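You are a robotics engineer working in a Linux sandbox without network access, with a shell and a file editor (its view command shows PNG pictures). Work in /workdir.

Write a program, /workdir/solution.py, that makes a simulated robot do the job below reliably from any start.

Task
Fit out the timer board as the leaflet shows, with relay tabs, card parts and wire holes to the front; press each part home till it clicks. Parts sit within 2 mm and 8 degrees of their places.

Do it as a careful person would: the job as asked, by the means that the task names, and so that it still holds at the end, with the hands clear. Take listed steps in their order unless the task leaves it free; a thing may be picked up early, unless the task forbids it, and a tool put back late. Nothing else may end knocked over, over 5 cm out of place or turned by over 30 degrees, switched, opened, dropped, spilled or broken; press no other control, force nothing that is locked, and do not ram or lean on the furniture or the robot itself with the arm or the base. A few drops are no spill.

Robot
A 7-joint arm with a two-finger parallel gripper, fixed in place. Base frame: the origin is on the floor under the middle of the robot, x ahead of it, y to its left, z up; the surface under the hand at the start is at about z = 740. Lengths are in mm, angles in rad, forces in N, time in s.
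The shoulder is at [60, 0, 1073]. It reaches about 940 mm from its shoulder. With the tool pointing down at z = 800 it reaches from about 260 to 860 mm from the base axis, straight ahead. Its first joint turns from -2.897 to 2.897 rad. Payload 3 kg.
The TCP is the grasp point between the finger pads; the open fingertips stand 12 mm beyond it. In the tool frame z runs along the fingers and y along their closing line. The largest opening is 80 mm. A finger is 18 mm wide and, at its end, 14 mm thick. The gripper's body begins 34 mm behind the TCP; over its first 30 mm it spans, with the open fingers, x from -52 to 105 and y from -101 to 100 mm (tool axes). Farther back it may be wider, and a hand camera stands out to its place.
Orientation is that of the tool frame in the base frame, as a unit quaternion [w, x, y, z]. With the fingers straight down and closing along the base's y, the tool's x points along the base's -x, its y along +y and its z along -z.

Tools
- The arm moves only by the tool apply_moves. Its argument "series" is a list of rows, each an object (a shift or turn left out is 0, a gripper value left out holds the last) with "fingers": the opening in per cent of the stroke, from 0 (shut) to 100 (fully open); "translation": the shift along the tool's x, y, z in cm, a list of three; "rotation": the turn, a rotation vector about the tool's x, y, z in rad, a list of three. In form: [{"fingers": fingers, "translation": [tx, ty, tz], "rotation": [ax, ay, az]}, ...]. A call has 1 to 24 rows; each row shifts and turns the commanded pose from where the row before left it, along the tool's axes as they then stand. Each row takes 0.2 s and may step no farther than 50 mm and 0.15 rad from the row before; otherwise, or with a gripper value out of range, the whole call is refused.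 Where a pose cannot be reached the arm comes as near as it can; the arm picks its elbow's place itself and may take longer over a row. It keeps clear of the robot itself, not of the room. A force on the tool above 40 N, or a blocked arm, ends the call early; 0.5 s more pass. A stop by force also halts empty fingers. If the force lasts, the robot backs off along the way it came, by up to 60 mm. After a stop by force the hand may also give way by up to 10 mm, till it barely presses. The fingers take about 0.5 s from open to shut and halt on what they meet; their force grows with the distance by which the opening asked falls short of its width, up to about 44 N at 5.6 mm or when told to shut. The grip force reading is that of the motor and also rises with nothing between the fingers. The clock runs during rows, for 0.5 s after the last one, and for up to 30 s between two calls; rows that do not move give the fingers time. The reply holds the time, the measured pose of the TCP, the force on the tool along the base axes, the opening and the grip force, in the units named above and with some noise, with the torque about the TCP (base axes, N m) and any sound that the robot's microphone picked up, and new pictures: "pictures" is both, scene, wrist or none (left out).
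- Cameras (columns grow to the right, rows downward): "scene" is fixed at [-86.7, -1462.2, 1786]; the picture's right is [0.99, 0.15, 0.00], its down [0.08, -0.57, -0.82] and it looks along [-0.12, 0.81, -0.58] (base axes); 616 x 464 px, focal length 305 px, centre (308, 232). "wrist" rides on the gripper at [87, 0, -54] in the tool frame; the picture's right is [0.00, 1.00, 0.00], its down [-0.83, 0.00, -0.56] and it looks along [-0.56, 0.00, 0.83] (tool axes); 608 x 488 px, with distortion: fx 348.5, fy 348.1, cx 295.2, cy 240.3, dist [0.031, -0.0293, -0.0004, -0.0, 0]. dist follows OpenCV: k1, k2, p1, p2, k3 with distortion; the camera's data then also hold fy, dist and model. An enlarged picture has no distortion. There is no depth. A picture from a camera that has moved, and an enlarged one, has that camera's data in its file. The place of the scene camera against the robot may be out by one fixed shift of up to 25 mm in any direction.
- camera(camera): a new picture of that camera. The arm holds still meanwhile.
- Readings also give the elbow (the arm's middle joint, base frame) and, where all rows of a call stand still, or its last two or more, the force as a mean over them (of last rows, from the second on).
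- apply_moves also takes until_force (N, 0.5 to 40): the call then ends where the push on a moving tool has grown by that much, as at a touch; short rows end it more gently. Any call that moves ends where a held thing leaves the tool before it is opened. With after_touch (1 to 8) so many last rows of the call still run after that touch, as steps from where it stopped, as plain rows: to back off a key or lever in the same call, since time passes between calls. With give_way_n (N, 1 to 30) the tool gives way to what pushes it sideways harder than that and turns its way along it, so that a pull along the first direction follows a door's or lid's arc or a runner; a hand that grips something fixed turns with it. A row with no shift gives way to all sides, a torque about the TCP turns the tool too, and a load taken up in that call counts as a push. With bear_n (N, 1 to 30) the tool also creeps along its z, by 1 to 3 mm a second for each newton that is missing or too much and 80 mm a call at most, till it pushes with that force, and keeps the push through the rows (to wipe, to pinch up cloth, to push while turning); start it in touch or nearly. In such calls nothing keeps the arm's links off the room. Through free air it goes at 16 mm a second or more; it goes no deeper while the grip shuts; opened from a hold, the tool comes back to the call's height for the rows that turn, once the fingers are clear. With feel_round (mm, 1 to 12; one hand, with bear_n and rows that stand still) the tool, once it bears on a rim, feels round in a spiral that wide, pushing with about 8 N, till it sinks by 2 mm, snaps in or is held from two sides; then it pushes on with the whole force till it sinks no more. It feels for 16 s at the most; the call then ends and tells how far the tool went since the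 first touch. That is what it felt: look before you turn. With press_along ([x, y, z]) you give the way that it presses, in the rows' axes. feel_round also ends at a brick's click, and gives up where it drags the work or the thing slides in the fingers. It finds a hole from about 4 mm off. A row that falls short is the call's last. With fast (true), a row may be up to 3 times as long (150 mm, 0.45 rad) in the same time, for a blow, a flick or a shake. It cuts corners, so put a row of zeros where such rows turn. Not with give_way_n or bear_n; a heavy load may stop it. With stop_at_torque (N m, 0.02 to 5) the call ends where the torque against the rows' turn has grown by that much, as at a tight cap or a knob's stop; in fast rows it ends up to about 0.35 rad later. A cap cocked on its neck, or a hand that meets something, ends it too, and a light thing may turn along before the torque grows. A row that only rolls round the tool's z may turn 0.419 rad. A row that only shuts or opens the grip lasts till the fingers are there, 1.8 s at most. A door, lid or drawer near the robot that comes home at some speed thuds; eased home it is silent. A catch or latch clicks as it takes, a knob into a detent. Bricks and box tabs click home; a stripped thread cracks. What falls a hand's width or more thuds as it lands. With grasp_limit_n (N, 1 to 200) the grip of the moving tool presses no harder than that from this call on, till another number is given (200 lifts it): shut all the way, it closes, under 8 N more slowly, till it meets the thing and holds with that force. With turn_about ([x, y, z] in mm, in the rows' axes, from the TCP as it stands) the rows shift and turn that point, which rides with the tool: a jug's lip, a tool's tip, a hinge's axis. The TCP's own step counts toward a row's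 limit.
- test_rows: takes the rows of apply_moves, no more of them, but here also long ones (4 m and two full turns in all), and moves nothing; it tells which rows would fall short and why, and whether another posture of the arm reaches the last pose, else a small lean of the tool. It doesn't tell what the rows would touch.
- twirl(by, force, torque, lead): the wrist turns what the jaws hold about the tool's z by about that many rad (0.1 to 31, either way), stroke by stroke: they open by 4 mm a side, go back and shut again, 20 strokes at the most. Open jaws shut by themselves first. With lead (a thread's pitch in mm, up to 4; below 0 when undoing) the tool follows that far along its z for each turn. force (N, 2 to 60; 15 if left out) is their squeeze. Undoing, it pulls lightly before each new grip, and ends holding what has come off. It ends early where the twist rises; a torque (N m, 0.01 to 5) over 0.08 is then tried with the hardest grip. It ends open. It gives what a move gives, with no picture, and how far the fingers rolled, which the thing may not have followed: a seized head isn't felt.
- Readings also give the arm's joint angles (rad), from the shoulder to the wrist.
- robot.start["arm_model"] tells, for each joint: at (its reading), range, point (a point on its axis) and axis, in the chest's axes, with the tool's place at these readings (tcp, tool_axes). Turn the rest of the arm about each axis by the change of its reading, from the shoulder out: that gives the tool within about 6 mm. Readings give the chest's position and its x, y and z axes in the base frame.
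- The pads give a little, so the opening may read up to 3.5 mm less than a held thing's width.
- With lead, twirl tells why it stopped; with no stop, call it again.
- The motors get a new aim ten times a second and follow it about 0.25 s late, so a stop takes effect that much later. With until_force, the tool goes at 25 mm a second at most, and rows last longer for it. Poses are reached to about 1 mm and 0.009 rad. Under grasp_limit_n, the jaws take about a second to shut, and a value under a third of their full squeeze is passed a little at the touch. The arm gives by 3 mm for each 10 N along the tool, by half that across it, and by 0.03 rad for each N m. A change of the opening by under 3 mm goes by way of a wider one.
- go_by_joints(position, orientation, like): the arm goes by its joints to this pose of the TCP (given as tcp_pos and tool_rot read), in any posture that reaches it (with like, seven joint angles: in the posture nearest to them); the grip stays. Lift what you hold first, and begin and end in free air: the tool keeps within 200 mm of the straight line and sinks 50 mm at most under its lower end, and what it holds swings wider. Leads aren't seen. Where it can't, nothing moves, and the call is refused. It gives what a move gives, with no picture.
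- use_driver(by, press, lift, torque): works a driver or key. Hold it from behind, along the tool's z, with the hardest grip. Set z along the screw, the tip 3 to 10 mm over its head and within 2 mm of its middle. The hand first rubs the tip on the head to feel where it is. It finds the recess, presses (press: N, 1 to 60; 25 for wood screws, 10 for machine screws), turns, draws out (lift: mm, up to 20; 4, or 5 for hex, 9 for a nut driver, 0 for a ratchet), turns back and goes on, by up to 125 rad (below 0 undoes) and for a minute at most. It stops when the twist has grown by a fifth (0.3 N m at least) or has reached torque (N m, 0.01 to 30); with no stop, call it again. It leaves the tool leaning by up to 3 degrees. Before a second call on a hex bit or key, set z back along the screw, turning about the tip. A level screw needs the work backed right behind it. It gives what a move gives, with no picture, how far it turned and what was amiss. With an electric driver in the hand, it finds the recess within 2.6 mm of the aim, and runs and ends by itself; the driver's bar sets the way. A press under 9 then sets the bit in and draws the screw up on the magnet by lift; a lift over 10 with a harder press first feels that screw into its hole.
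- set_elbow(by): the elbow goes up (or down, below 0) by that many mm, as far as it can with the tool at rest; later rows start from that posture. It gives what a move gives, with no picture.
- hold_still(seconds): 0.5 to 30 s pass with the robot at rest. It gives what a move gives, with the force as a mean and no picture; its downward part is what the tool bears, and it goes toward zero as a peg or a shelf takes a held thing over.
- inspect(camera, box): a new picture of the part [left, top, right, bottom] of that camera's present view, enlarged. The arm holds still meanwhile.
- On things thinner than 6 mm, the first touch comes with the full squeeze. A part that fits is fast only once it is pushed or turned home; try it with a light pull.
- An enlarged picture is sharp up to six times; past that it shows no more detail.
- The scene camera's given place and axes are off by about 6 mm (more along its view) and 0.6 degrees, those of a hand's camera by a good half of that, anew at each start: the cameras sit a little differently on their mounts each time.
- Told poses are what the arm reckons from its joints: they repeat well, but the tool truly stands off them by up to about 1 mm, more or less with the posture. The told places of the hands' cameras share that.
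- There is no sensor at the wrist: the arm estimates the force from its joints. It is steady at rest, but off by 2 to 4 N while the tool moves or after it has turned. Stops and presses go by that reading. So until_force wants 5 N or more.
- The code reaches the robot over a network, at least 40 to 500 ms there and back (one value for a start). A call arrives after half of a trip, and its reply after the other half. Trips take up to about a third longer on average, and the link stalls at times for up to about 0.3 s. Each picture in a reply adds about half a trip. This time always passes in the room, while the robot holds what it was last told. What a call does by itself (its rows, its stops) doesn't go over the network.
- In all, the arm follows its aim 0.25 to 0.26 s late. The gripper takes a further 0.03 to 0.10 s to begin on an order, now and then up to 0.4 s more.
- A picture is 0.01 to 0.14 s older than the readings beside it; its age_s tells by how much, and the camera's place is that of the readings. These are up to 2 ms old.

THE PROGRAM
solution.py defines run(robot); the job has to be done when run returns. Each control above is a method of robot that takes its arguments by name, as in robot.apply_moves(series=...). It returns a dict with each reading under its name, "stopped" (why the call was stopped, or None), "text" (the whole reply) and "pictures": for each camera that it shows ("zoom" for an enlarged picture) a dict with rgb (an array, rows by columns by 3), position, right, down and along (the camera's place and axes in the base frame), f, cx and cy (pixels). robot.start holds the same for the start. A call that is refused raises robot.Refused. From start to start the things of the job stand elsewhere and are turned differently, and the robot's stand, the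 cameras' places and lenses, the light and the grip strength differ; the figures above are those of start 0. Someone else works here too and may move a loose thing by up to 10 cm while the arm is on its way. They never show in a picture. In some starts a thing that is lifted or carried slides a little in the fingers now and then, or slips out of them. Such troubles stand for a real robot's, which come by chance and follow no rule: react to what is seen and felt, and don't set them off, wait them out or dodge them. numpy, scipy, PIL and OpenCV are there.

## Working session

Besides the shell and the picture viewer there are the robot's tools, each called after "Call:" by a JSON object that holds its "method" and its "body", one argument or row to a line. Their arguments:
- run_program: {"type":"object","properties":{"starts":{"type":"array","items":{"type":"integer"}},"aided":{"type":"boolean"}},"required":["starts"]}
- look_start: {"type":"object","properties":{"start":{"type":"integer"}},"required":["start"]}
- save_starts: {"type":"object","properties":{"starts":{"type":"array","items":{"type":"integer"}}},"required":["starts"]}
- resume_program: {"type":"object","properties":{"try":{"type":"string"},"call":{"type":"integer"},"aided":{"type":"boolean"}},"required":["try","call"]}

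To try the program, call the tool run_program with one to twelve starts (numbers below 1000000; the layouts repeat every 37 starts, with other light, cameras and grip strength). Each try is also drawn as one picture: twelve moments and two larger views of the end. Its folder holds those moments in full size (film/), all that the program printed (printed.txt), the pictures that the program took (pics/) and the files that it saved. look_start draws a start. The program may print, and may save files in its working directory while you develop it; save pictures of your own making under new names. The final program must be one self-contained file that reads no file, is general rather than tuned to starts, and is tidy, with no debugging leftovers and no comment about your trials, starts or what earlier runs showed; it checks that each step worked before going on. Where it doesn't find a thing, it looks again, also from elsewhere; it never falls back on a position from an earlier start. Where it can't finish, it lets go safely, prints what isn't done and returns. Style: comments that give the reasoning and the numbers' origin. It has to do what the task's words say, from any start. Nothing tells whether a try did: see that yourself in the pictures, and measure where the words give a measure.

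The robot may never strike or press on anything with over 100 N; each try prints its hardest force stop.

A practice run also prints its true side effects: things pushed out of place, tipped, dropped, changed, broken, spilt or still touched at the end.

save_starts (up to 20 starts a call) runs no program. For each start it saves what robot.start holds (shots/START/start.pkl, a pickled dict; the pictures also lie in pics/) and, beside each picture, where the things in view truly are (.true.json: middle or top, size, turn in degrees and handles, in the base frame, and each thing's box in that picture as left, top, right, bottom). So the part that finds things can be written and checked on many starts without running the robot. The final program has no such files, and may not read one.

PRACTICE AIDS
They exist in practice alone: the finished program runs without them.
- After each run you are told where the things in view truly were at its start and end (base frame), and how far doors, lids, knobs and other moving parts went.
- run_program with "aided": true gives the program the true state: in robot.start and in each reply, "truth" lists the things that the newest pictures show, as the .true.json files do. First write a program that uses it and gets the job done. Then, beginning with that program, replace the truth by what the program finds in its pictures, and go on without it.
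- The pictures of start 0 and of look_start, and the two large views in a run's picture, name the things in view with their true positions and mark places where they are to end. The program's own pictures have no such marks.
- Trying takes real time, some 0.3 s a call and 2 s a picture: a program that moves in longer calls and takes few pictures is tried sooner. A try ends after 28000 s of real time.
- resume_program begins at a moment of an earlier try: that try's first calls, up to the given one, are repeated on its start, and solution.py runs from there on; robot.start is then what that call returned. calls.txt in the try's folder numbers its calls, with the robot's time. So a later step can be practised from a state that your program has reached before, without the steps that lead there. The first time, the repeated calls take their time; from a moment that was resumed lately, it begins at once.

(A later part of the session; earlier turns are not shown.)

View /tmp/m.jpg

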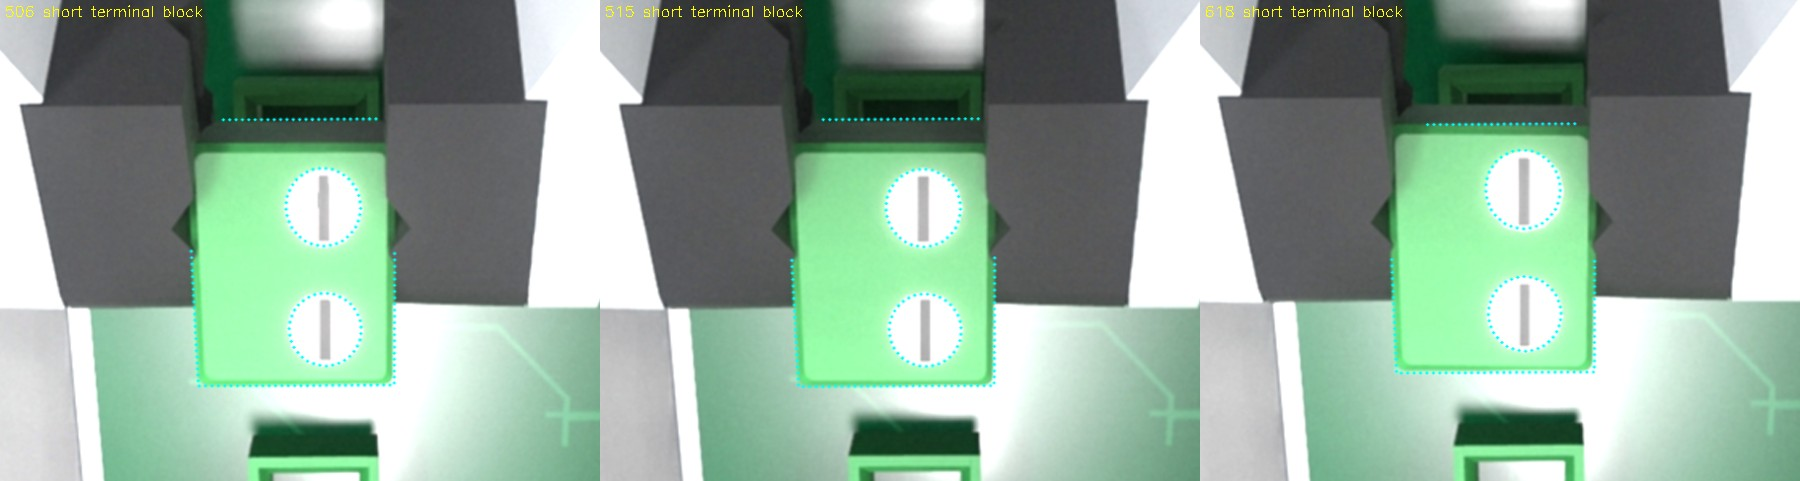

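```bash
cd /workdir && wc -l src/*.py && cat build && cat src/10_geometry.py src/20_models.py
```

```text
   185 src/10_geometry.py
   172 src/20_models.py
   298 src/30_vision.py
   187 src/40_arm.py
   105 src/50_bench.py
   357 src/60_scene.py
   368 src/70_plan.py
   263 src/80_job.py
  1935 total
#!/bin/bash
cd /workdir
if [ "$1" = final ]; then cat src/*.py > solution.py; else cat src/*.py dev/rec.py dev/trace.py > solution.py; [ -n "$1" ] && echo "$1" >> solution.py; fi
python3 -m py_compile solution.py
import functools
import itertools
import operator

import cv2
import numpy as np
from scipy import sparse
from scipy.optimize import least_squares
from scipy.sparse.csgraph import dijkstra
from scipy.spatial import ConvexHull
from scipy.spatial.transform import Rotation

# ---------------------------------------------------------------------------------------------
# Geometry. Poses are 4 x 4 matrices, lengths are in mm and angles in rad.
# ---------------------------------------------------------------------------------------------
X, Y, Z = np.eye(3)
inv = np.linalg.inv
norm = np.linalg.norm
first = operator.itemgetter(0)


def turn(vector):
    """The rotation matrix of a rotation vector."""
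    return cv2.Rodrigues(np.array(vector, float))[0]


def turn_vector(matrix):
    return Rotation.from_matrix(matrix[:3, :3]).as_rotvec()


def pose(position=(0, 0, 0), rotation=np.eye(3)):
    matrix = np.eye(4)
    matrix[:3, :3], matrix[:3, 3] = rotation, position
    return matrix


def carry(frame, points):
    """Points given in `frame`, in the frame that `frame` itself is given in."""
    return np.asarray(points, float) @ frame[:3, :3].T + frame[:3, 3]


def shifted(frame, by):
    return pose(by) @ frame


def turned_about(point, vector):
    """The motion that turns by a rotation vector about a point."""
    return pose(point, turn(vector)) @ pose(-np.asarray(point, float))


def wrap(angle):
    return (angle + np.pi) % (2 * np.pi) - np.pi


def angle_between(a, b):
    return np.arctan2(norm(np.cross(a, b)), np.dot(a, b))


def swing(a, b):
    """The shortest rotation vector that takes direction a to direction b."""
    axis = np.cross(a, b)
    return axis / max(norm(axis), 1e-12) * angle_between(a, b)


class Solid:
    """A convex piece of a thing, or a flat mark on it (then it has a `facing`).

    `tone` tells how it stands out from what lies around it in a picture (None: not reliably).
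    """

    def __init__(self, corners, tone=None, facing=None, opaque=True):
        self.corners, self.tone, self.facing = np.array(corners, float), tone, facing
        self.opaque = opaque and facing is None
        if self.opaque:
            self.planes = np.unique(ConvexHull(self.corners).equations.round(6) + 0.0, axis=0)

    def moved(self, frame):
        """A copy in another frame."""
        copy = Solid(carry(frame, self.corners), self.tone, opaque=False)
        copy.opaque = self.opaque
        if self.facing is not None:
            copy.facing = frame[:3, :3] @ self.facing
        if self.opaque:
            copy.planes = self.planes @ inv(frame)
        return copy

    def entry(self, eye, points):
        """Where the rays from eye (0) through points (1) enter the piece; inf where they miss."""
        height = self.planes[:, :3] @ eye + self.planes[:, 3]
        rate = (points - eye) @ self.planes[:, :3].T
        at = -height / np.where(abs(rate) < 1e-9, 1e-9, rate)
        enter = np.where(rate < 0, at, 0).max(1)
        leave = np.where(rate >= 0, at, np.inf).min(1)
        return np.where(enter < leave, enter, np.inf)


def oblong(x, y, width, depth, radius=0.0):
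    """The outline of a rectangle with rounded corners."""
    angles = np.linspace(0, np.pi / 2, 4) if radius else np.zeros(1)
    return np.array([(x + sx * (width / 2 - radius + radius * np.cos(a)),
                      y + sy * (depth / 2 - radius + radius * np.sin(a)))
                     for sx in (-1, 1) for sy in (-1, 1) for a in angles])


def circle(x, y, diameter):
    angles = np.arange(24) * np.pi / 12
    return np.c_[x + diameter / 2 * np.cos(angles), y + diameter / 2 * np.sin(angles)]


def at_height(outline, z):
    return np.c_[outline, np.full(len(outline), z)]


def box(x, y, width, depth, foot, top, tone=None, radius=0.0, bevel=0.0):
    rings = [at_height(oblong(x, y, width, depth, radius), z) for z in (foot, top - bevel)]
    if bevel:
        inner = oblong(x, y, width - 2 * bevel, depth - 2 * bevel, max(radius - bevel, 0))
        rings.append(at_height(inner, top))
    return Solid(np.vstack(rings), tone)


def turned_piece(profile, tone=None):
    """A round piece about an upright axis, from (z, diameter) pairs."""
    return Solid(np.vstack([at_height(circle(0, 0, d), z) for z, d in profile]), tone)


def top_mark(outline, z, tone):
    return Solid(at_height(outline, z), tone, facing=Z)


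def front_mark(outline, y, tone):
    return Solid(at_height(outline, y)[:, [0, 2, 1]], tone, facing=-Y)


def end_mark(outline, x, tone):
    return Solid(at_height(outline, x)[:, [2, 0, 1]], tone, facing=np.sign(x) * X)


def moved(solids, frame):
    return [solid.moved(frame) for solid in solids]


def corners_of(solids):
    return np.vstack([solid.corners for solid in solids])


class Obstacles:
    """Many solids, stacked so that the distance to the nearest one is quick to find."""

    def __init__(self, solids):
        self.solids = [solid for solid in solids if solid.opaque]
        self.planes = np.vstack([solid.planes for solid in self.solids])
        self.corners = corners_of(self.solids)
        self.first_plane = np.cumsum([0] + [len(solid.planes) for solid in self.solids[:-1]])
        self.first_corner = np.cumsum([0] + [len(solid.corners) for solid in self.solids[:-1]])

    def room(self, points):
        """How far each point is from the nearest obstacle, at least."""
        heights = np.asarray(points) @ self.planes[:, :3].T + self.planes[:, 3]
        return np.maximum.reduceat(heights, self.first_plane, axis=1).min(1)

    def clearance(self, solids, frame, shifts=(0, 0, 0)):
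        """How far solids, given in `frame`, are from the nearest obstacle at least, for each shift.

        Two convex pieces are at least as far apart as one of them is outside a face of the other.
        """
        corners, planes, least = carry(inv(frame), self.corners), self.planes @ frame, np.inf
        heights = shifts @ planes[:, :3].T + planes[:, 3]
        for solid in solids:
            if solid.opaque:
                normals = solid.planes[:, :3].T
                theirs = (solid.corners @ planes[:, :3].T).min(0) + heights
                own = (np.minimum.reduceat(corners @ normals, self.first_corner)
                       + (solid.planes[:, 3] - shifts @ normals)[..., None, :])
                gaps = np.maximum(np.maximum.reduceat(theirs, self.first_plane, axis=-1), own.max(-1))
                least = np.minimum(least, gaps.min(-1))
        return least

    def near(self, point, radius):
        return Obstacles([solid for solid in self.solids if np.max(solid.planes @ np.r_[point, 1]) < radius])

    def hide(self, eye, point):
        """Whether something stands in the last 100 mm of a line of sight."""
        steps = np.arange(3, 100, 1.5)[:, None]
        return self.room(point + steps * (eye - point) / norm(eye - point)).min() < 0.5


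# ---------------------------------------------------------------------------------------------
# Shapes of the kit and the hand, measured from calibrated close-up pictures and by touch.
# The board's frame: origin on the bench under its middle, x to the right, y to the back, z up.
# A part's frame: origin in the middle of its foot, z up, its front towards -y.
# ---------------------------------------------------------------------------------------------
BOARD_TOP, RIM = 20, 28                 # heights of the board's face and of its sockets' rims
SINK_AT = (70, 42)
CARD_SLOTS = ((-76, 54), (-8, 54))
FUSE_CLIPS = ((70, -14), (70, -50))
RELAY_SOCKETS = ((-88, 0), (-50, 0), (-12, 0))
BLOCK_SOCKETS = ((-90, -54), (-54, -54), (-8, -54))
STUCK_FOOT = 8.5                        # height of a pin's tip when its stem is through the board
POLE = 7.62                             # pitch of a terminal block's poles

# The rack and the tray are screwed down beside the board. Their nests: where a part's foot rests.
RACK_X, TRAY_X = -235, 232
CARD_NESTS = [(RACK_X, y, 5.4) for y in (-3.5, 46.5)]
FUSE_NESTS = [(TRAY_X, y, 10.9) for y in (11.5, 49.5)]
PIN_NESTS = [(RACK_X + dx, -65.1, 7.2) for dx in (-22, 22)]
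BENCH_LEFT, BENCH_RIGHT, BENCH_FRONT = -405, 400, -200


def board_solids():
    x, y = SINK_AT
    solids = [box(0, 0, 230, 150, BOARD_TOP - 1.6, BOARD_TOP, "green", radius=3)]
    solids += [box(*slot, 51.5, 9, BOARD_TOP, 29, "light") for slot in CARD_SLOTS]
    solids += [box(*socket, 23.5, 29.6, BOARD_TOP, RIM, "dark") for socket in RELAY_SOCKETS]
    for poles, socket in enumerate(BLOCK_SOCKETS, 2):
        size = (poles * POLE + 2.3, 12.3)
        solids += [box(*socket, *size, BOARD_TOP, RIM), top_mark(oblong(*socket, *size), RIM, "light")]
    solids += [top_mark(oblong(x, y, 26, 18, 4.5), RIM + 0.3, "light"), box(x, y, 40, 30, BOARD_TOP, RIM)]
    for side in (-1, 1):                # the heat sink's posts and frame, and the fuse clips
        solids += [top_mark(oblong(x + 30 * side, y, 14, 14, 2), RIM + 0.1, "light"),
                   top_mark(circle(x + 30 * side, y, 4.5), RIM + 0.1, "dark"),
                   box(x + 30 * side, y, 14, 14, BOARD_TOP, RIM),
                   box(x, y + 20 * side, 82, 2, BOARD_TOP, 33),
                   box(x + 40 * side, y, 2, 42, BOARD_TOP, 33)]
        solids += [box(cx + 15.8 * side, cy, 11.5, 15.5, BOARD_TOP, 31.5) for cx, cy in FUSE_CLIPS]
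    solids += [box(24, cy, 8, 8, BOARD_TOP, 30.5, radius=3) for cy in (-6, -30)]       # capacitors
    solids += [box(sx, sy, 7, 7, BOARD_TOP, 21.5) for sx in (-108, 108) for sy in (-68, 68)]   # screws
    return solids


BOARD = board_solids()
UNDER_BOARD = box(0, 0, 228, 148, 0, BOARD_TOP - 1.6)
FIXTURES = [box(0, 0, 264, 160, 0, 8), UNDER_BOARD]
FIXTURES += [box(x, -15.5, 100, 180, 0, 5) for x in (RACK_X, TRAY_X)]
FIXTURES += [box(RACK_X, PIN_NESTS[0][1], 70, 22, 5, 18.2)]
FIXTURES += [box(x, y, 52, 10, 5, 13.5) for x, y, _ in CARD_NESTS]
FIXTURES += [box(x + dx, y, 12, 17, 5, 16.5) for dx in (-16, 16) for x, y, _ in FUSE_NESTS]
FIXTURES += [box(TRAY_X + dx, y, width, 13, 5, 13)                           # empty block nests
             for dx, y, width in ((-23, -36, 19), (21, -36, 26), (0, -80, 34))]
FIXTURES += [box(700, 100, 470, 900, 0, 150)]                                # whatever is on the next table
BENCH = box(0, 100, 1000, 620, -50, 0)

# The leaflet is a 420 mm wide sheet that leans back from its foot edge, where its frame lies.
# It can slide, so the wedge that the hand keeps clear of is 4 mm larger.
LEAFLET = Solid([(x, y + dy, z) for x in (-210, 210) for y, z in ((0, 1.5), (190, 265))
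                 for dy in (0, 3)], "light")
LEAFLET_STAND = Solid([(x, y, z) for x in (-214, 214) for y, z in ((-6, 0), (189, 271), (260, 0))])


class Kind:
    """A kind of thing. The first of its solids is its body.

    `hold` is the piece of that which is gripped: width, depth, height, and z of its middle.
    `twins` are the motions that leave it looking and fitting the same.
    """

    def __init__(self, name, hue, solids, hold=None, round_about=None, two_way=False):
        self.name, self.hue, self.solids, self.hold = name, hue, solids, hold
        self.round_about = round_about
        self.corners = corners_of([solid for solid in solids if solid.opaque])
        low, high = self.corners.min(0), self.corners.max(0)
        self.middle, self.size = (low + high) / 2, norm(high - low)
        self.twins = [pose(rotation=turn(angle * Z)) for angle in ((0, np.pi) if two_way else (0,))]
        if round_about is not None:
            self.twins = [turned_about(self.middle, angle * round_about) @ twin
                          for angle in np.arange(24) * np.pi / 12 for twin in self.twins]


def relay_kind(hue):
    sole = at_height(oblong(0, 0, 15.4, 21.4), 0)           # of its chamfered black foot
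    solids = [box(0, 0, 21.5, 28, 8, 40, hue, radius=1.5, bevel=0.8),
              Solid(np.vstack([sole, box(0, 0, 18, 24, 2, 8).corners])), Solid(sole, "dark", facing=-Z),
              box(0, -9.3, 12, 6, 40, 41.2, "not " + hue, radius=1.2)]      # the tab
    return Kind(f"{hue} relay", hue, solids, (21.5, 28, 22, 29))


def block_kind(name, poles):
    width = poles * POLE
    solids = [box(0, 0, width, 13, 8, 23, "lime", bevel=0.5), box(0, 0, width - 2.2, 7.6, 0.4, 8, "lime")]
    for x in (np.arange(poles) - (poles - 1) / 2) * POLE:
        solids += [top_mark(circle(x, 2, 4.7), 23.2, "not green"),           # screw
                   front_mark(oblong(x, 14.7, 4.5, 6.1), -6.55, "not green")]  # wire hole
    return Kind(f"{name} terminal block", "lime", solids, (width, 13, 15, 15.5))


def card_kind(name, hue, components):
    """`components` holds the (x, width, thickness, foot, top) of the larger ones on its front."""
    solids = [box(0, 0, 56, 1.6, 9.3, 50, hue), box(0, 0, 44, 1.6, 0, 9.3)]
    solids += [box(x, -0.8 - thick / 2, width, thick, foot, top, "not " + hue)
               for x, width, thick, foot, top in components]
    solids += [front_mark(oblong(x, 34.2, 2, 4), -0.85, "not " + hue) for x in range(-20, 21, 8)]
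    return Kind(f"{hue} {name} card", hue, solids, (56, 1.6, 16, 42))


def sink_kind():
    solids = [box(0, 0, 36, 36, 3.8, 25.9), box(0, 0, 76, 36, 0, 3.8, radius=1.5),
              top_mark(oblong(0, 0, 76, 36, 1.5), 3.8, "any")]
    for end in (-1, 1):                 # the ends of the base and of the fins show its lean in the hand
        solids += [end_mark(oblong(0, 1.9, 33, 3.8), 38.05 * end, "any")]
        solids += [end_mark(oblong(4.28 * fin, 14.9, 1.7, 22.2), 18.05 * end, "any") for fin in (-4, 0, 4)]
    solids += [top_mark(circle(x, 0, 5.3), 3.8, "dark") for x in (-30, 30)]
    solids += [top_mark(oblong(0, 4.28 * fin, 36, 1.7), 26, "light") for fin in range(-4, 5)]
    return Kind("heat sink", None, solids, (36, 36, 24, 14), two_way=True)


def fuse_kind():
    def ring(x, diameter):
        return at_height(circle(0, 5.15, diameter), x)[:, [2, 0, 1]]
    solids = [Solid(np.vstack([ring(-10, 9.8), ring(10, 9.8)]), "any")]
    for end in (-1, 1):                 # a metal cap with a bevelled end face
        solids += [Solid(np.vstack([ring(10 * end, 10.3), ring(18.3 * end, 10.3), ring(19 * end, 9)]), "any"),
                   Solid(ring(19.05 * end, 9), "any", facing=end * X)]
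    return Kind("fuse", None, solids, (38, 9.8, 0, 5.15), round_about=X, two_way=True)


SINK, FUSE = sink_kind(), fuse_kind()
PIN = Kind("push pin", "orange", [turned_piece([(11, 13), (22, 13), (23, 11)], "orange"),
                                  turned_piece([(0, 2), (2.2, 4), (11, 4)], "orange")],
           (13, 13, 10, 17), round_about=Z)
RED_CARD = card_kind("display", "red", [(0, 36, 5.2, 12.5, 28.4)])
PURPLE_CARD = card_kind("logic", "purple", [(-6, 30, 2.2, 15, 22.6), (19.2, 5, 2.4, 13, 25)])
CARDS = [RED_CARD, PURPLE_CARD]
BLUE_RELAY, YELLOW_RELAY = relay_kind("blue"), relay_kind("yellow")
BLOCKS = [block_kind("short", 2), block_kind("medium", 3), block_kind("long", 4)]
DISH = Kind("dish with a ball", "red",  # not of the kit: it is only found to be kept clear of
            [turned_piece([(24 + 16.3 * np.sin(a), 32.6 * np.cos(a)) for a in np.linspace(-1.4, 1.4, 15)], "red"),
             turned_piece([(0, 72), (19, 72)])], round_about=Z)
KINDS = [SINK, PIN, RED_CARD, PURPLE_CARD, FUSE, BLUE_RELAY, YELLOW_RELAY, *BLOCKS, DISH]

# The leaflet's steps 2 to 7, in order: each part with the place of its foot when it is home.
STEPS = [(SINK, (*SINK_AT, RIM))]
STEPS += [(PIN, (SINK_AT[0] + dx, SINK_AT[1], RIM + 4 - 11)) for dx in (-30, 30)]
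STEPS += [(kind, (*slot, BOARD_TOP)) for kind, slot in zip(CARDS, CARD_SLOTS)]
STEPS += [(FUSE, (*clips, 23.3)) for clips in FUSE_CLIPS]
STEPS += [(kind, (*socket, BOARD_TOP))
          for kind, socket in zip((BLUE_RELAY, YELLOW_RELAY, BLUE_RELAY), RELAY_SOCKETS)]
STEPS += [(kind, (*socket, BOARD_TOP)) for kind, socket in zip(BLOCKS, BLOCK_SOCKETS)]

# The hand, in the tool's frame. The camera's place is from the robot's description; calibration
# finds the rest. Behind the fingers: the body, a bar on one side, the camera, and the wrist.
CAMERA_ON_TOOL = pose((86.8, 0, -53.6), turn(-0.5972 * Y) @ turn(np.pi / 2 * Z))
HAND = [box(0, 0, 64, 204, -112, -34), box(-26, 0, 52, 92, -112, -44.5),
        Solid([(x, y, z) for y in (-22, 22)
               for x, z in ((30, -48.5), (96, -48.5), (110, -66), (110, -112), (30, -112))]),
        box(0, 0, 112, 112, -280, -112, radius=45)]


@functools.lru_cache(64)
def finger_solids(gap, oversize=0.0):
    """Each finger is a pad, 18 mm wide and 14.7 thick, on a shank that flares outwards."""
    def piece(side, levels):
        return Solid([(x, side * (gap / 2 + y), z) for z, inner, outer, half in levels
                      for y in (inner - oversize, outer + oversize)
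                      for x in (-half - oversize, half + oversize)])
    return [piece(side, levels) for side in (-1, 1) for levels in (
        [(12 - oversize, 0, 14.7, 9), (-7, 0, 14.7, 9)],
        [(-5, 3.5, 15.5, 9.2), (-22, 8.5, 26, 11), (-60, 8.5, 26, 11)])]
```

```bash
cd /workdir && cat src/30_vision.py
```

```text
# ---------------------------------------------------------------------------------------------
# Pictures, and fitting the models' outlines to them
# ---------------------------------------------------------------------------------------------
# Each colour's lead over the others, as weights of red, green and blue. Divided by the
# brightness it is the same on lit and shaded faces, and near zero on anything grey.
# "lime" sets the terminal blocks off from the board's bluer green as well.
HUES = {"green": (-1, 1.4, -0.4), "lime": (1.4, 1.3, -2.7), "blue": (-1, 0, 1), "yellow": (0.4, 0.6, -1),
        "orange": (1, -0.3, -0.7), "red": (1, -0.6, -0.4), "purple": (0.45, -1.5, 1.05)}
# The parts' places on the colour wheel, in degrees. Each holds to about 5; the board is at 146.
HUE_ANGLES = {"red": 1, "orange": 22, "yellow": 45, "lime": 126, "blue": 220, "purple": 261}


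def tone_of(rgb, tone):
    """How strongly colours show a tone; a clear edge is a step of 0.2 or more."""
    if tone.startswith("not "):
        return -tone_of(rgb, tone[4:])
    bright = rgb.mean(-1)
    if tone in HUES:
        return rgb @ np.float32(HUES[tone]) / (bright + 25) / 2
    return np.log(bright + 25) * (-1 if tone == "dark" else 1)


class Camera:
    """What calibration adds to the told data of the wrist camera, and its colour cast."""

    def __init__(self):
        self.mount, self.lens, self.gains = np.eye(4), 1.0, np.ones(3, np.float32)


class Shot:
    """One undistorted wrist picture. `frame` is the camera's pose: x right, y down, z ahead."""

    def __init__(self, picture, camera, tool, gap):
        self.camera, self.tool, self.gap = camera, tool, gap
        self.raw, self.told_f = picture["rgb"], picture["f"]
        self.centre = np.array([picture["cx"], picture["cy"]])
        if "dist" in picture:
            lens = np.array([[self.told_f, 0, self.centre[0]],
                             [0, picture["fy"], self.centre[1]], [0, 0, 1]])
            square = lens.copy()
            square[1, 1] = self.told_f
            maps = cv2.initUndistortRectifyMap(lens, np.array(picture["dist"], float), None, square,
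                                               self.raw.shape[1::-1], cv2.CV_32FC1)
            self.raw = cv2.remap(self.raw, *maps, cv2.INTER_LINEAR, borderMode=cv2.BORDER_REPLICATE)
        axes = np.stack([picture["right"], picture["down"], picture["along"]], 1)
        self.told = pose(picture["position"], Rotation.from_matrix(axes).as_matrix())
        self.size = np.array(self.raw.shape[1::-1])

    @property
    def rgb(self):
        return cv2.GaussianBlur(self.raw.astype(np.float32), (0, 0), 0.6) * self.camera.gains

    @property
    def frame(self):
        return self.told @ self.camera.mount

    @property
    def eye(self):
        return self.frame[:3, 3]

    @property
    def f(self):
        return self.told_f * self.camera.lens

    def project(self, points):
        seen = carry(inv(self.frame), points)
        return seen[..., :2] / np.maximum(seen[..., 2:], 5.0) * self.f + self.centre

    def rays(self, pixels):
        flat = (np.asarray(pixels, float) - self.centre) / self.f
        return np.concatenate([flat, np.ones_like(flat[..., :1])], -1) @ self.frame[:3, :3].T

    def on_level(self, pixels, z):
        rays = self.rays(pixels)
        return self.eye + rays * ((z - self.eye[2]) / rays[..., 2:])

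    def inside(self, pixels, margin=0):
        return np.all((pixels >= margin) & (pixels <= self.size - 1 - margin), -1)

    def scale(self, point):
        """Pixels per mm at a point."""
        return self.f / max(carry(inv(self.frame), point)[2], 5.0)

    def fingers(self):
        return moved(finger_solids(round(self.gap, 1), 0.6), self.tool)

    def cover(self, solids, grow=0):
        """The mask of the pixels that solids cover, grown by some pixels."""
        mask = np.zeros(self.raw.shape[:2], np.uint8)
        for solid in solids:
            hull = cv2.convexHull(np.int32(self.project(solid.corners).clip(-3e4, 3e4) * 8))
            cv2.fillConvexPoly(mask, hull, 1, shift=3)
        if grow:
            mask = cv2.dilate(mask, cv2.getStructuringElement(cv2.MORPH_ELLIPSE, (2 * grow + 1,) * 2))
        return mask > 0


def colour_mask(shot, hue):
    angle, saturation, value = cv2.split(cv2.cvtColor(shot.rgb / 255, cv2.COLOR_RGB2HSV))
    return (abs((angle - HUE_ANGLES[hue] + 180) % 360 - 180) < 10.5) & (saturation > 0.27) & (value > 0.08)


def colour_patches(shot, hue, hidden):
    """The patches of a part's colour outside a mask, each as an array of its pixels."""
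    mask = cv2.morphologyEx(np.uint8(colour_mask(shot, hue) & ~hidden), cv2.MORPH_OPEN, np.ones((3, 3)))
    count, labels = cv2.connectedComponents(cv2.morphologyEx(mask, cv2.MORPH_CLOSE, np.ones((5, 5))))
    rows, columns = np.nonzero(labels)
    pixels, labels = np.c_[columns, rows], labels[rows, columns]
    return [pixels[labels == label] for label in range(1, count)]


def outline_points(shot, solids, blockers, spacing=5):
    """Points on the visible outlines of solids: places, outward picture normals and tones."""
    eye, points, normals, owners = shot.eye, [], [], []
    for number, solid in enumerate(solids):
        if solid.tone is None:
            continue
        if solid.facing is not None and angle_between(solid.facing, eye - solid.corners[0]) > 1.35:
            continue
        flat = shot.project(solid.corners)
        if np.any(flat.max(0) < 0) or np.any(flat.min(0) > shot.size):
            continue
        hull = cv2.convexHull(np.float32(flat), returnPoints=False)[:, 0]
        sides = flat[np.roll(hull, -1)] - flat[hull]
        lengths = norm(sides, axis=1) + 1e-9
        ends = np.cumsum(lengths)
        count = int(np.clip(ends[-1] / spacing, 8, 400))
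        along = (np.arange(count) + 0.5) * ends[-1] / count
        side = np.searchsorted(ends, along)
        left = ((ends[side] - along) / lengths[side])[:, None]
        points.append(solid.corners[hull[side]] * left
                      + solid.corners[np.roll(hull, -1)[side]] * (1 - left))
        normals.append(sides[side, ::-1] * (1, -1) / lengths[side, None])
        owners += [number] * count
    if not points:
        return np.zeros((0, 3)), np.zeros((0, 2)), np.array([], str)
    points, normals, owners = np.vstack(points), np.vstack(normals), np.array(owners)
    tones = np.array([str(solid.tone) for solid in solids])[owners]
    pixels = shot.project(points)
    keep = shot.inside(pixels, 3)
    # Look just past each point: something nearer hides it, and its like behind it leaves no edge.
    beside = points + 0.25 * normals @ shot.frame[:3, :2].T
    nearer = 1 - 0.8 / norm(points - eye, axis=1)
    for number, solid in enumerate(list(solids) + list(blockers)):
        if solid.opaque:
            flat = shot.project(solid.corners)
            test = np.flatnonzero(keep & (owners != number)
                                  & np.all((pixels > flat.min(0) - 4) & (pixels < flat.max(0) + 4), 1))
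            entry = solid.entry(eye, beside[test])
            alike = (tones[test] == solid.tone) & (solid.tone != "any")
            keep[test] = (entry > nearer[test]) & ~(alike & np.isfinite(entry))
    return points[keep], normals[keep], tones[keep]


def find_edges(shot, rgb, points, normals, tones, reach):
    """Search `reach` pixels along each normal for the edge: its offset, and how clear it is (0..1)."""
    steps = np.arange(-np.ceil(reach) - 2, np.ceil(reach) + 2.1, 0.5)
    spots = np.float32(shot.project(points)[:, None] + normals[:, None] * steps[:, None])
    profile = cv2.remap(rgb, spots[..., 0], spots[..., 1], cv2.INTER_LINEAR,
                        borderMode=cv2.BORDER_REPLICATE)
    drop = np.zeros((len(points), len(steps) - 6))
    for tone in set(tones):
        level = tone_of(profile[tones == tone], tone)
        fall = level[:, :-6] - level[:, 6:]
        drop[tones == tone] = abs(fall) if tone == "any" else fall
    # The tone picks the edge, but the plain colour slope places it: that one isn't biased.
    slope = norm(profile[:, 2:-4] - profile[:, 4:-2], axis=2)
    clear = np.clip((drop - 0.03) / 0.17, 0, 1)
    offsets = steps[3:-3]
    peak = np.zeros_like(slope, bool)
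    peak[:, 1:-1] = (slope[:, 1:-1] >= slope[:, :-2]) & (slope[:, 1:-1] > slope[:, 2:])
    merit = peak * np.sqrt(drop.clip(0)) * clear * np.exp(-0.5 * (offsets / reach) ** 2)
    best = merit.argmax(1).clip(1, len(offsets) - 2)
    rows = np.arange(len(points))
    before, here, after = (slope[rows, best + k] for k in (-1, 0, 1))
    fine = 0.25 * (after - before) / np.maximum(2 * here - before - after, 1e-3)
    return offsets[best] + fine.clip(-0.25, 0.25), clear[rows, best] * (merit[rows, best] > 0)


def fit(shots, solids, place, spread, reaches, blockers=(), start=None):
    """Fit a model's outlines to pictures. Returns the parameters and the share of outline found.

    place(parameters, shot) gives the model's pose; `spread` holds each parameter's expected size,
    and `reaches` how far (mm) edges are looked for in each round. The last round only scores.
    """
    spread = np.asarray(spread, float)
    values = np.zeros(len(spread)) if start is None else np.array(start, float)
    pictures = [shot.rgb for shot in shots]
    hiding = [shot.fingers() + list(blockers) for shot in shots]
    for round_number, reach in enumerate(reaches):
        found, hits, total = [], 0.0, 0
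        for shot, rgb, hidden_by in zip(shots, pictures, hiding):
            frame = place(values, shot)
            points, normals, tones = outline_points(shot, moved(solids, frame), hidden_by)
            if len(points) < 4:
                continue
            pixels = max(reach * shot.scale(points.mean(0)), 1.2)
            offsets, clear = find_edges(shot, rgb, points, normals, tones, pixels)
            targets = shot.project(points) + normals * offsets[:, None]
            found.append((shot, carry(inv(frame), points), normals, targets, clear, pixels))
            hits, total = hits + np.sum(clear * (abs(offsets) < pixels)), total + len(points)
        if not found or round_number == len(reaches) - 1:
            return values, hits / max(total, 20)

        def misses(trial):
            """Softened, so that a wrongly picked edge counts little; the spreads as a prior."""
            parts = [trial / spread]
            for shot, points, normals, targets, clear, pixels in found:
                seen = shot.project(carry(place(trial, shot), points))
                miss = np.sum((seen - targets) * normals, 1) / (0.4 * pixels)
                parts.append(0.7 * clear * np.sign(miss) * np.sqrt(np.log1p(miss ** 2)))
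            return np.concatenate(parts)

        values = least_squares(misses, values, x_scale=spread, method="lm", xtol=1e-3, ftol=1e-4,
                               max_nfev=8 * (len(values) + 1)).x


def level_view(shot, image, grid, z):
    """An image of a shot as a map of the level z. `grid` is (frame, xs, ys): its cells' places."""
    frame, xs, ys = grid
    points = carry(frame, np.stack(np.broadcast_arrays(xs[None], ys[:, None], z), -1))
    pixels = np.float32(shot.project(points))
    return cv2.remap(image, pixels[..., 0], pixels[..., 1], cv2.INTER_LINEAR)


def match_outlines(shots, masks, levels, grid, headings, blur=1.0, count=1):
    """Search a whole map for a flat-lying thing by the directions of its edges.

    `levels` maps heights to the thing's outlines there, and `masks` tell which pixels of each shot
    count. Returns the best places as (score, pose); a perfect match scores about 1.
    """
    frame, xs, ys = grid
    cell, fields = xs[1] - xs[0], {}
    for z in levels:
        field, weight = 0, 0
        for shot, mask in zip(shots, masks):
            light = tone_of(shot.rgb, "light")
            finer = shot.scale(carry(frame, (xs.mean(), ys.mean(), z))) * cell
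            if finer > 1.5:
                light = cv2.GaussianBlur(light, (0, 0), 0.4 * finer)
            light = level_view(shot, light, grid, z)
            valid = cv2.erode(level_view(shot, np.float32(mask), grid, z), np.ones((3, 3))) > 0.99
            slope = cv2.Sobel(light, -1, 1, 0) + 1j * cv2.Sobel(light, -1, 0, 1)
            # Squaring doubles the angle, so it doesn't matter which side of an edge is brighter.
            field = field + valid * slope ** 2 / (abs(slope) ** 2 + 0.06)
            weight = weight + valid
        field = field / np.maximum(weight, 1)
        fields[z] = cv2.GaussianBlur(np.float32(np.dstack([field.real, field.imag])), (0, 0), blur)
    radius = int(max(norm(o, axis=1).max() for group in levels.values() for o in group) / cell) + 2
    best, best_heading = np.full((len(ys), len(xs)), -1.0), np.zeros((len(ys), len(xs)))
    for heading in headings:
        score, length = 0, 0
        for z, outlines in levels.items():
            pattern = np.zeros((2 * radius + 1, 2 * radius + 1), complex)
            for outline in outlines:
                ring = outline[cv2.convexHull(np.float32(outline), returnPoints=False)[:, 0]]
                ring = (ring @ (1, 1j)) * np.exp(1j * heading) / cell
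                for a, b in zip(ring, np.roll(ring, -1)):
                    pieces = int(abs(b - a)) + 1
                    spots = a + (b - a) * (np.arange(pieces) + 0.5) / pieces + (radius + 0.5) * (1 + 1j)
                    np.add.at(pattern, (spots.imag.astype(int), spots.real.astype(int)),
                              -(b - a) ** 2 / abs(b - a) / pieces)
                    length += abs(b - a)
            for layer, part in enumerate((pattern.real, pattern.imag)):
                score = score + cv2.filter2D(fields[z][..., layer], -1, np.float32(part),
                                             borderType=cv2.BORDER_CONSTANT)
        better = score / length > best
        best[better], best_heading[better] = (score / length)[better], heading
    places = []
    for _ in range(count):
        row, column = np.unravel_index(best.argmax(), best.shape)
        places.append((best[row, column],
                       frame @ pose((xs[column], ys[row], 0), turn(best_heading[row, column] * Z))))
        best[np.hypot(xs[None] - xs[column], ys[:, None] - ys[row]) < radius * cell] = -1
    return places


def grid_around(frame, width, depth, cell):
    return (frame, np.arange(-width / 2, width / 2 + cell, cell),
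            np.arange(-depth / 2, depth / 2 + cell, cell))


def flat_outlines(solids):
    """The top outlines of a model's marked pieces, by height (to the nearest 2 mm or so)."""
    levels = {}
    for solid in solids:
        if solid.tone:
            top = solid.corners[:, 2].max()
            z = next((z for z in levels if abs(z - top) < 2), top)
            levels.setdefault(z, []).append(solid.corners[:, :2])
    return levels


def heading_of(frame):
    """The direction of a frame's x axis about the vertical."""
    return np.arctan2(frame[1, 0], frame[0, 0])
```

```bash
cd /workdir && cat src/40_arm.py src/50_bench.py
```

```text
# ---------------------------------------------------------------------------------------------
# The arm
# ---------------------------------------------------------------------------------------------
TOOL_DOWN = np.diag([-1.0, 1.0, -1.0])
OPEN = 80.0
BENCH_Z = 740.0                         # roughly, from the description; calibration measures it


class Trouble(Exception):
    """A step didn't work; whoever catches this looks again and retries."""


def tool_rotation(heading, pitch=0.0):
    """Fingers down, the camera looking towards `heading`; pitch > 0 turns its gaze downward."""
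    return turn(heading * Z) @ TOOL_DOWN @ turn(pitch * Y)


def heading_and_lean(tool):
    """A tool's pose as the turn of its last joint's sense (unwrapped) and a lean from upright."""
    lean = swing(-Z, tool[:3, 2])
    heading = heading_of(turn(-lean) @ tool[:3, :3] @ TOOL_DOWN)
    # The last joint allows -2.08 to 3.65 rad from the arm's own direction: 0.79 is the middle.
    middle = np.arctan2(tool[1, 3], tool[0, 3]) + 0.79
    return middle + wrap(heading - middle), lean


class Arm:
    """Moves the tool to poses in the base frame and keeps the latest readings."""

    def __init__(self, robot):
        self.robot, self.camera = robot, Camera()
        self.model = robot.start["arm_model"]
        self.chest = np.array(robot.start["chest position"])
        self.range = np.array(self.model["range"])
        self.offset, self.sounds, self.opening = np.zeros(3), "", OPEN
        self.take(robot.start)
        self.aim = self.tool

    def take(self, reply):
        """Note a reply. The tool's pose is kept consistent with the told place of the camera."""
        if "tcp_pos" in reply:
            self.reply, self.gap = reply, reply["finger_gap"]
            w, *vector = reply["tool_rot"]
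            self.told = pose(reply["tcp_pos"], Rotation.from_quat([*vector, w]).as_matrix())
        self.sounds += str(reply.get("heard") or "")
        pictures = reply.get("pictures") or {}
        picture = pictures.get("zoom") or pictures.get("wrist")
        if picture:
            self.shot = Shot(picture, self.camera, None, self.gap)
            self.shot.tool = self.shot.told @ inv(CAMERA_ON_TOOL)
            self.offset = self.shot.tool[:3, 3] - self.told[:3, 3]
            self.told[:3, :3] = self.shot.tool[:3, :3]
        return reply

    @property
    def tool(self):
        return shifted(self.told, self.offset)

    @property
    def force(self):
        return np.array(self.reply.get("mean force", self.reply["force"]), float)

    # -- kinematics

    def forward(self, joints):
        """The tool's pose at some joint angles, and each joint's axis and a point on it."""
        frame, axes, points = pose(self.chest), [], []
        for axis, point, angle in zip(self.model["axis"], self.model["point"], joints - self.model["at"]):
            axes.append(frame[:3, :3] @ axis)
            points.append(carry(frame, point))
            frame = frame @ turned_about(point, angle * np.array(axis))
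        tool = frame @ pose(self.model["tcp"], np.transpose(self.model["tool_axes"]))
        return tool, np.array(axes), np.array(points)

    def posture(self, tool):
        """Joint angles for a pose, with the elbow up and clear of all limits; None if there are none."""
        direction = np.arctan2(tool[1, 3], tool[0, 3])
        joints = np.array([direction, 0.4, 0, 2.0, 0, 0.7, direction - heading_and_lean(tool)[0]])
        low, high = self.range.T + np.array([[0.06], [-0.06]])
        low[3] = 0.62                   # a straighter elbow is too near the end of the arm's reach
        weights, ease = np.array([1, 1, 1, 300, 300, 300]), np.array([1, 1, 0.5, 1, 1, 1, 1])
        for _ in range(25):
            joints = joints.clip(low, high)
            now, axes, points = self.forward(joints)
            miss = weights * np.r_[tool[:3, 3] - now[:3, 3], turn_vector(tool @ inv(now))]
            if norm(miss) < 1:
                return joints if abs(joints[2]) < 1.0 else None
            jacobian = weights[:, None] * np.c_[np.cross(axes, now[:3, 3] - points), axes].T * ease
            step = jacobian.T @ np.linalg.solve(jacobian @ jacobian.T + 100 * np.eye(6), miss)
            joints = joints + step * ease / max(1, abs(step).max() / 0.4)
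        return None

    def strain(self, joints):
        """0 in an easy posture; it grows near the joints' limits and with a stretched elbow."""
        margins = np.minimum(joints - self.range[:, 0], self.range[:, 1] - joints)
        return 2.5 * np.sum((0.4 - margins).clip(0)) + 2.5 * max(0.95 - joints[3], 0)

    def forearm(self, joints):
        """Points inside the forearm and the wrist's side housing; neither is over 62 mm from one."""
        _, axes, points = self.forward(joints)
        return [points[5] + (points[3] - points[5]) * along + axes[5] * aside
                for along in (0, 0.25, 0.5) for aside in (-70, 0, 70)]

    # -- motion

    def follow(self, path, opening=None, rest=0, picture=False, **options):
        """Send a list of poses as rows. Returns why the motion stopped early, or None."""
        if opening is not None:
            self.opening = float(np.clip(opening, 0, OPEN))
        path = list(path) + [path[-1] if len(path) else self.aim] * rest
        while path:
            batch, path, rows = path[:24], path[24:], []
            for before, after in zip([self.aim] + batch, batch):
                step = inv(before) @ after
                rows.append({"translation": (step[:3, 3] / 10).tolist(),
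                             "rotation": turn_vector(step).tolist(), "fingers": self.opening / OPEN * 100})
            pictures = "wrist" if picture and not path else "none"
            reply = self.take(self.robot.apply_moves(series=rows, pictures=pictures, **options))
            self.aim = batch[-1]
            if reply["stopped"] or "out of reach" in reply["text"] or "bear_n" in options:
                self.aim = self.tool
                return reply["stopped"] or ("out of reach" if "out of reach" in reply["text"] else None)
        return None

    @staticmethod
    def line(start, end, step=45.0):
        """Poses from start to end, the last joint turning the way that its range allows."""
        (heading, lean), (end_heading, end_lean) = heading_and_lean(start), heading_and_lean(end)
        shift = end[:3, 3] - start[:3, 3]
        count = int(max(norm(shift) / step, np.hypot(end_heading - heading, norm(end_lean - lean)) / 0.125)) + 1
        return [pose(start[:3, 3] + shift * s,
                     turn(lean + (end_lean - lean) * s) @ tool_rotation(heading + (end_heading - heading) * s))
                for s in np.arange(1, count + 1) / count]

    def go(self, *targets, step=45.0, rest=1, **options):
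        """Move freely through some poses; anything that stops the arm on the way is trouble."""
        # Joint friction leaves the tool about 0.5 mm off its aim: meet the reading half way.
        drift = self.tool @ inv(self.aim)
        self.aim = pose((self.aim[:3, 3] + self.tool[:3, 3]) / 2,
                        turn(turn_vector(drift) / 2) @ self.aim[:3, :3])
        path = []
        for target in targets:
            path += self.line(path[-1] if path else self.aim, target, step)
        stopped = self.follow(path, rest=rest, **options)
        if stopped:
            raise Trouble(f"the arm stopped on its way ({stopped})")

    def shift(self, by, step=45.0, **options):
        """Move by a vector from the present aim. Returns why it stopped early, or None."""
        count = int(norm(by) / step) + 1
        return self.follow([shifted(self.aim, np.array(by) * k / count) for k in range(1, count + 1)],
                           **options)

    def settle(self, target):
        """Go a short way to a pose. The joints stick and slip, so misses are only halved each time."""
        for gain in (1, 0.5, 0.5, 0.5):
            miss, twist = target[:3, 3] - self.tool[:3, 3], turn_vector(target @ inv(self.tool))
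            if norm(miss) < 0.45 and norm(twist) < 0.008:
                return
            twist = twist * (0.7 if norm(twist) > 0.006 else 0)
            miss = miss * (gain if norm(miss) > 2 else 0.5)
            self.follow(self.line(self.aim, pose(self.aim[:3, 3] + miss, turn(twist) @ self.aim[:3, :3])))

    # -- pictures

    def look(self):
        self.take(self.robot.camera(camera="wrist"))
        return self.shot

    def zoom(self, point, span):
        """An enlarged picture, about `span` mm high, round a point."""
        seen = carry(inv(self.tool @ CAMERA_ON_TOOL @ self.camera.mount), point)
        lens = self.robot.start["pictures"]["wrist"]
        size = np.array(lens["rgb"].shape[1::-1])
        half = size / 2 * np.clip(span * lens["f"] / seen[2] / size[1], 1 / 6, 0.95)
        middle = np.clip(seen[:2] / seen[2] * lens["f"] + (lens["cx"], lens["cy"]), half, size - half)
        corners = [int(v) for v in (*(middle - half), *(middle + half))]
        self.take(self.robot.inspect(camera="wrist", box=corners))
        return self.shot


def viewing_pose(point, heading, pitch, distance):
    """The tool pose that has a point in the middle of the picture, at a distance."""
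    rotation = tool_rotation(heading, pitch)
    return pose(point - rotation @ carry(CAMERA_ON_TOOL, distance * Z), rotation)


# ---------------------------------------------------------------------------------------------
# Finding the board, calibrating the camera on it, and finding the leaflet
# ---------------------------------------------------------------------------------------------
def nudged(frame, values):
    """A pose shifted by values[:3] and turned about its own origin by values[3:6] (base axes)."""
    return pose(frame[:3, 3] + values[:3], turn(values[3:6]) @ frame[:3, :3])


def match_board(shot, centre, size, cell, headings):
    green = np.uint8(tone_of(shot.rgb, "green") > 0.1)
    near_green = cv2.dilate(green, np.ones((int(14 * shot.scale(centre)) + 3,) * 2)) > 0
    return match_outlines([shot], [near_green & ~shot.cover(shot.fingers(), 8)], flat_outlines(BOARD),
                          grid_around(pose(centre), size, size, cell), headings)[0]


def find_board(arm):
    """Look from where the hand is, then further and further to both sides."""
    start = np.arctan2(arm.tool[1, 3], arm.tool[0, 3])
    for side in (None, 0.5, -0.5, 1.0, -1.0, 0.0, 1.5, -1.5):
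        if side is not None:
            now = np.arctan2(arm.tool[1, 3], arm.tool[0, 3])
            arc = np.linspace(now, np.clip(start + side, -1.9, 1.9), 4)[1:]
            arm.go(*[pose((480 * np.cos(a), 480 * np.sin(a), BENCH_Z + 330), tool_rotation(a, 0.15))
                     for a in arc], picture=True)
        centre = arm.shot.on_level(arm.shot.centre, BENCH_Z) * (1, 1, 0) + BENCH_Z * Z
        facing = np.arctan2(centre[1], centre[0]) - np.pi / 2
        score, board = match_board(arm.shot, centre, 900, 2.5, facing + np.radians(np.arange(-90, 91, 3)))
        if score > 0.27:                # a board in view scores over 0.3, anything else under 0.2
            return board
    raise Trouble("the board is nowhere to be seen")


def calibrate(camera, shots, board):
    """Find the camera's true mount and lens, and the board's pose, from several views of it."""
    marks = corners_of([solid for solid in BOARD if solid.tone])
    sightings = []
    for shot in shots:
        # Each view is first matched by itself, as the told camera is several mm off.
        score, rough = match_board(shot, board[:3, 3], 360, 2.0,
                                   heading_of(board) + np.radians(np.arange(-4, 4.1, 2)))
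        values, share = fit([shot], BOARD, lambda v, _: nudged(rough, v), [5, 5, 10, 0.01, 0.01, 0.03],
                            (4, 3, 2, 1, 1))
        if score > 0.2 and share > 0.4:
            pixels = shot.project(carry(nudged(rough, values), marks))
            seen = shot.inside(pixels)
            sightings.append((shot, marks[seen], pixels[seen]))
    if len(sightings) < 5:
        raise Trouble("too few clear views of the board to calibrate the camera")

    def place(values, _=None):
        camera.mount, camera.lens = nudged(np.eye(4), values), 1 + values[6]
        return nudged(board, np.r_[values[7:10], 0, 0, values[10]])

    def misses(values):
        frame = place(values)
        return np.concatenate([(shot.project(carry(frame, points)) - pixels).ravel()
                               for shot, points, pixels in sightings])

    spread = np.array([6, 6, 6, 0.01, 0.01, 0.01, 0.005, 20, 20, 10, 0.05])
    values = least_squares(misses, np.zeros(11), x_scale=spread, loss="soft_l1").x
    values, share = fit([shot for shot, _, _ in sightings], BOARD, place, spread, (2, 1, 0.7, 0.5, 0.7),
                        start=values)
    if share < 0.5:
        raise Trouble("the board's outlines don't fit the pictures")
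    return place(values)


def measure_colour_cast(camera, shots, board):
    """The bench between the board and its neighbours is plain grey."""
    spots = carry(board, [(x, y, 0) for x in (-160, 155) for y in range(-90, 60, 6)])
    colours = []
    for shot in shots:
        pixels = shot.project(spots)
        columns, rows = np.int32(pixels[shot.inside(pixels, 2)]).T
        colours.append(shot.raw[rows, columns] + 1.0)
    colours = np.vstack(colours)
    camera.gains = np.float32(np.median(colours.mean(1, keepdims=True) / colours, 0))


def find_leaflet(shots, board):
    """The leaflet's pose: a coarse search for its bright foot and side edges, then a fit."""
    rim = [(x, 0, 1.5) for x in range(-195, 200, 15)]
    inward = [(0, 5, 7)] * len(rim)
    for side in (-1, 1):
        rim += [(210 * side, 190 * s, 265 * s) for s in np.linspace(0.03, 0.5, 8)]
        inward += [(-6 * side, 0, 0)] * 8
    rim, inward = np.array(rim, float), np.array(inward, float)
    offsets = np.array([(x, y, 0) for x in range(-200, 201, 5) for y in range(90, 240, 4)])
    lights = [cv2.GaussianBlur(tone_of(shot.rgb, "light"), (0, 0), 1.5) for shot in shots]
    counts = [np.float32(~shot.cover(shot.fingers() + moved(BOARD + FIXTURES, board), 3)) for shot in shots]
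    best = (-np.inf, None)
    for heading in np.radians(np.arange(-16, 17, 2)):
        facing, score = turn(heading * Z), 0
        for shot, light, count in zip(shots, lights, counts):
            pixels = [np.float32(shot.project(carry(board, offsets[:, None] + points @ facing.T)))
                      for points in (rim + inward, rim - inward * (1, 1, 0))]
            inner, outer, inner_counts, outer_counts = (
                cv2.remap(image, p[..., 0], p[..., 1], cv2.INTER_LINEAR) for image in (light, count) for p in pixels)
            score = score + np.sum((inner - outer).clip(-0.2, 0.2) * inner_counts * outer_counts, 1)
        best = max(best, (score.max(), board @ pose(offsets[score.argmax()], facing)), key=first)
    values, _ = fit(shots, [LEAFLET], lambda v, _: nudged(best[1], np.r_[v[:2], 0, 0, 0, v[2]]),
                    [10, 10, 0.05], (7, 5, 3, 3))
    return nudged(best[1], np.r_[values[:2], 0, 0, 0, values[2]])
```

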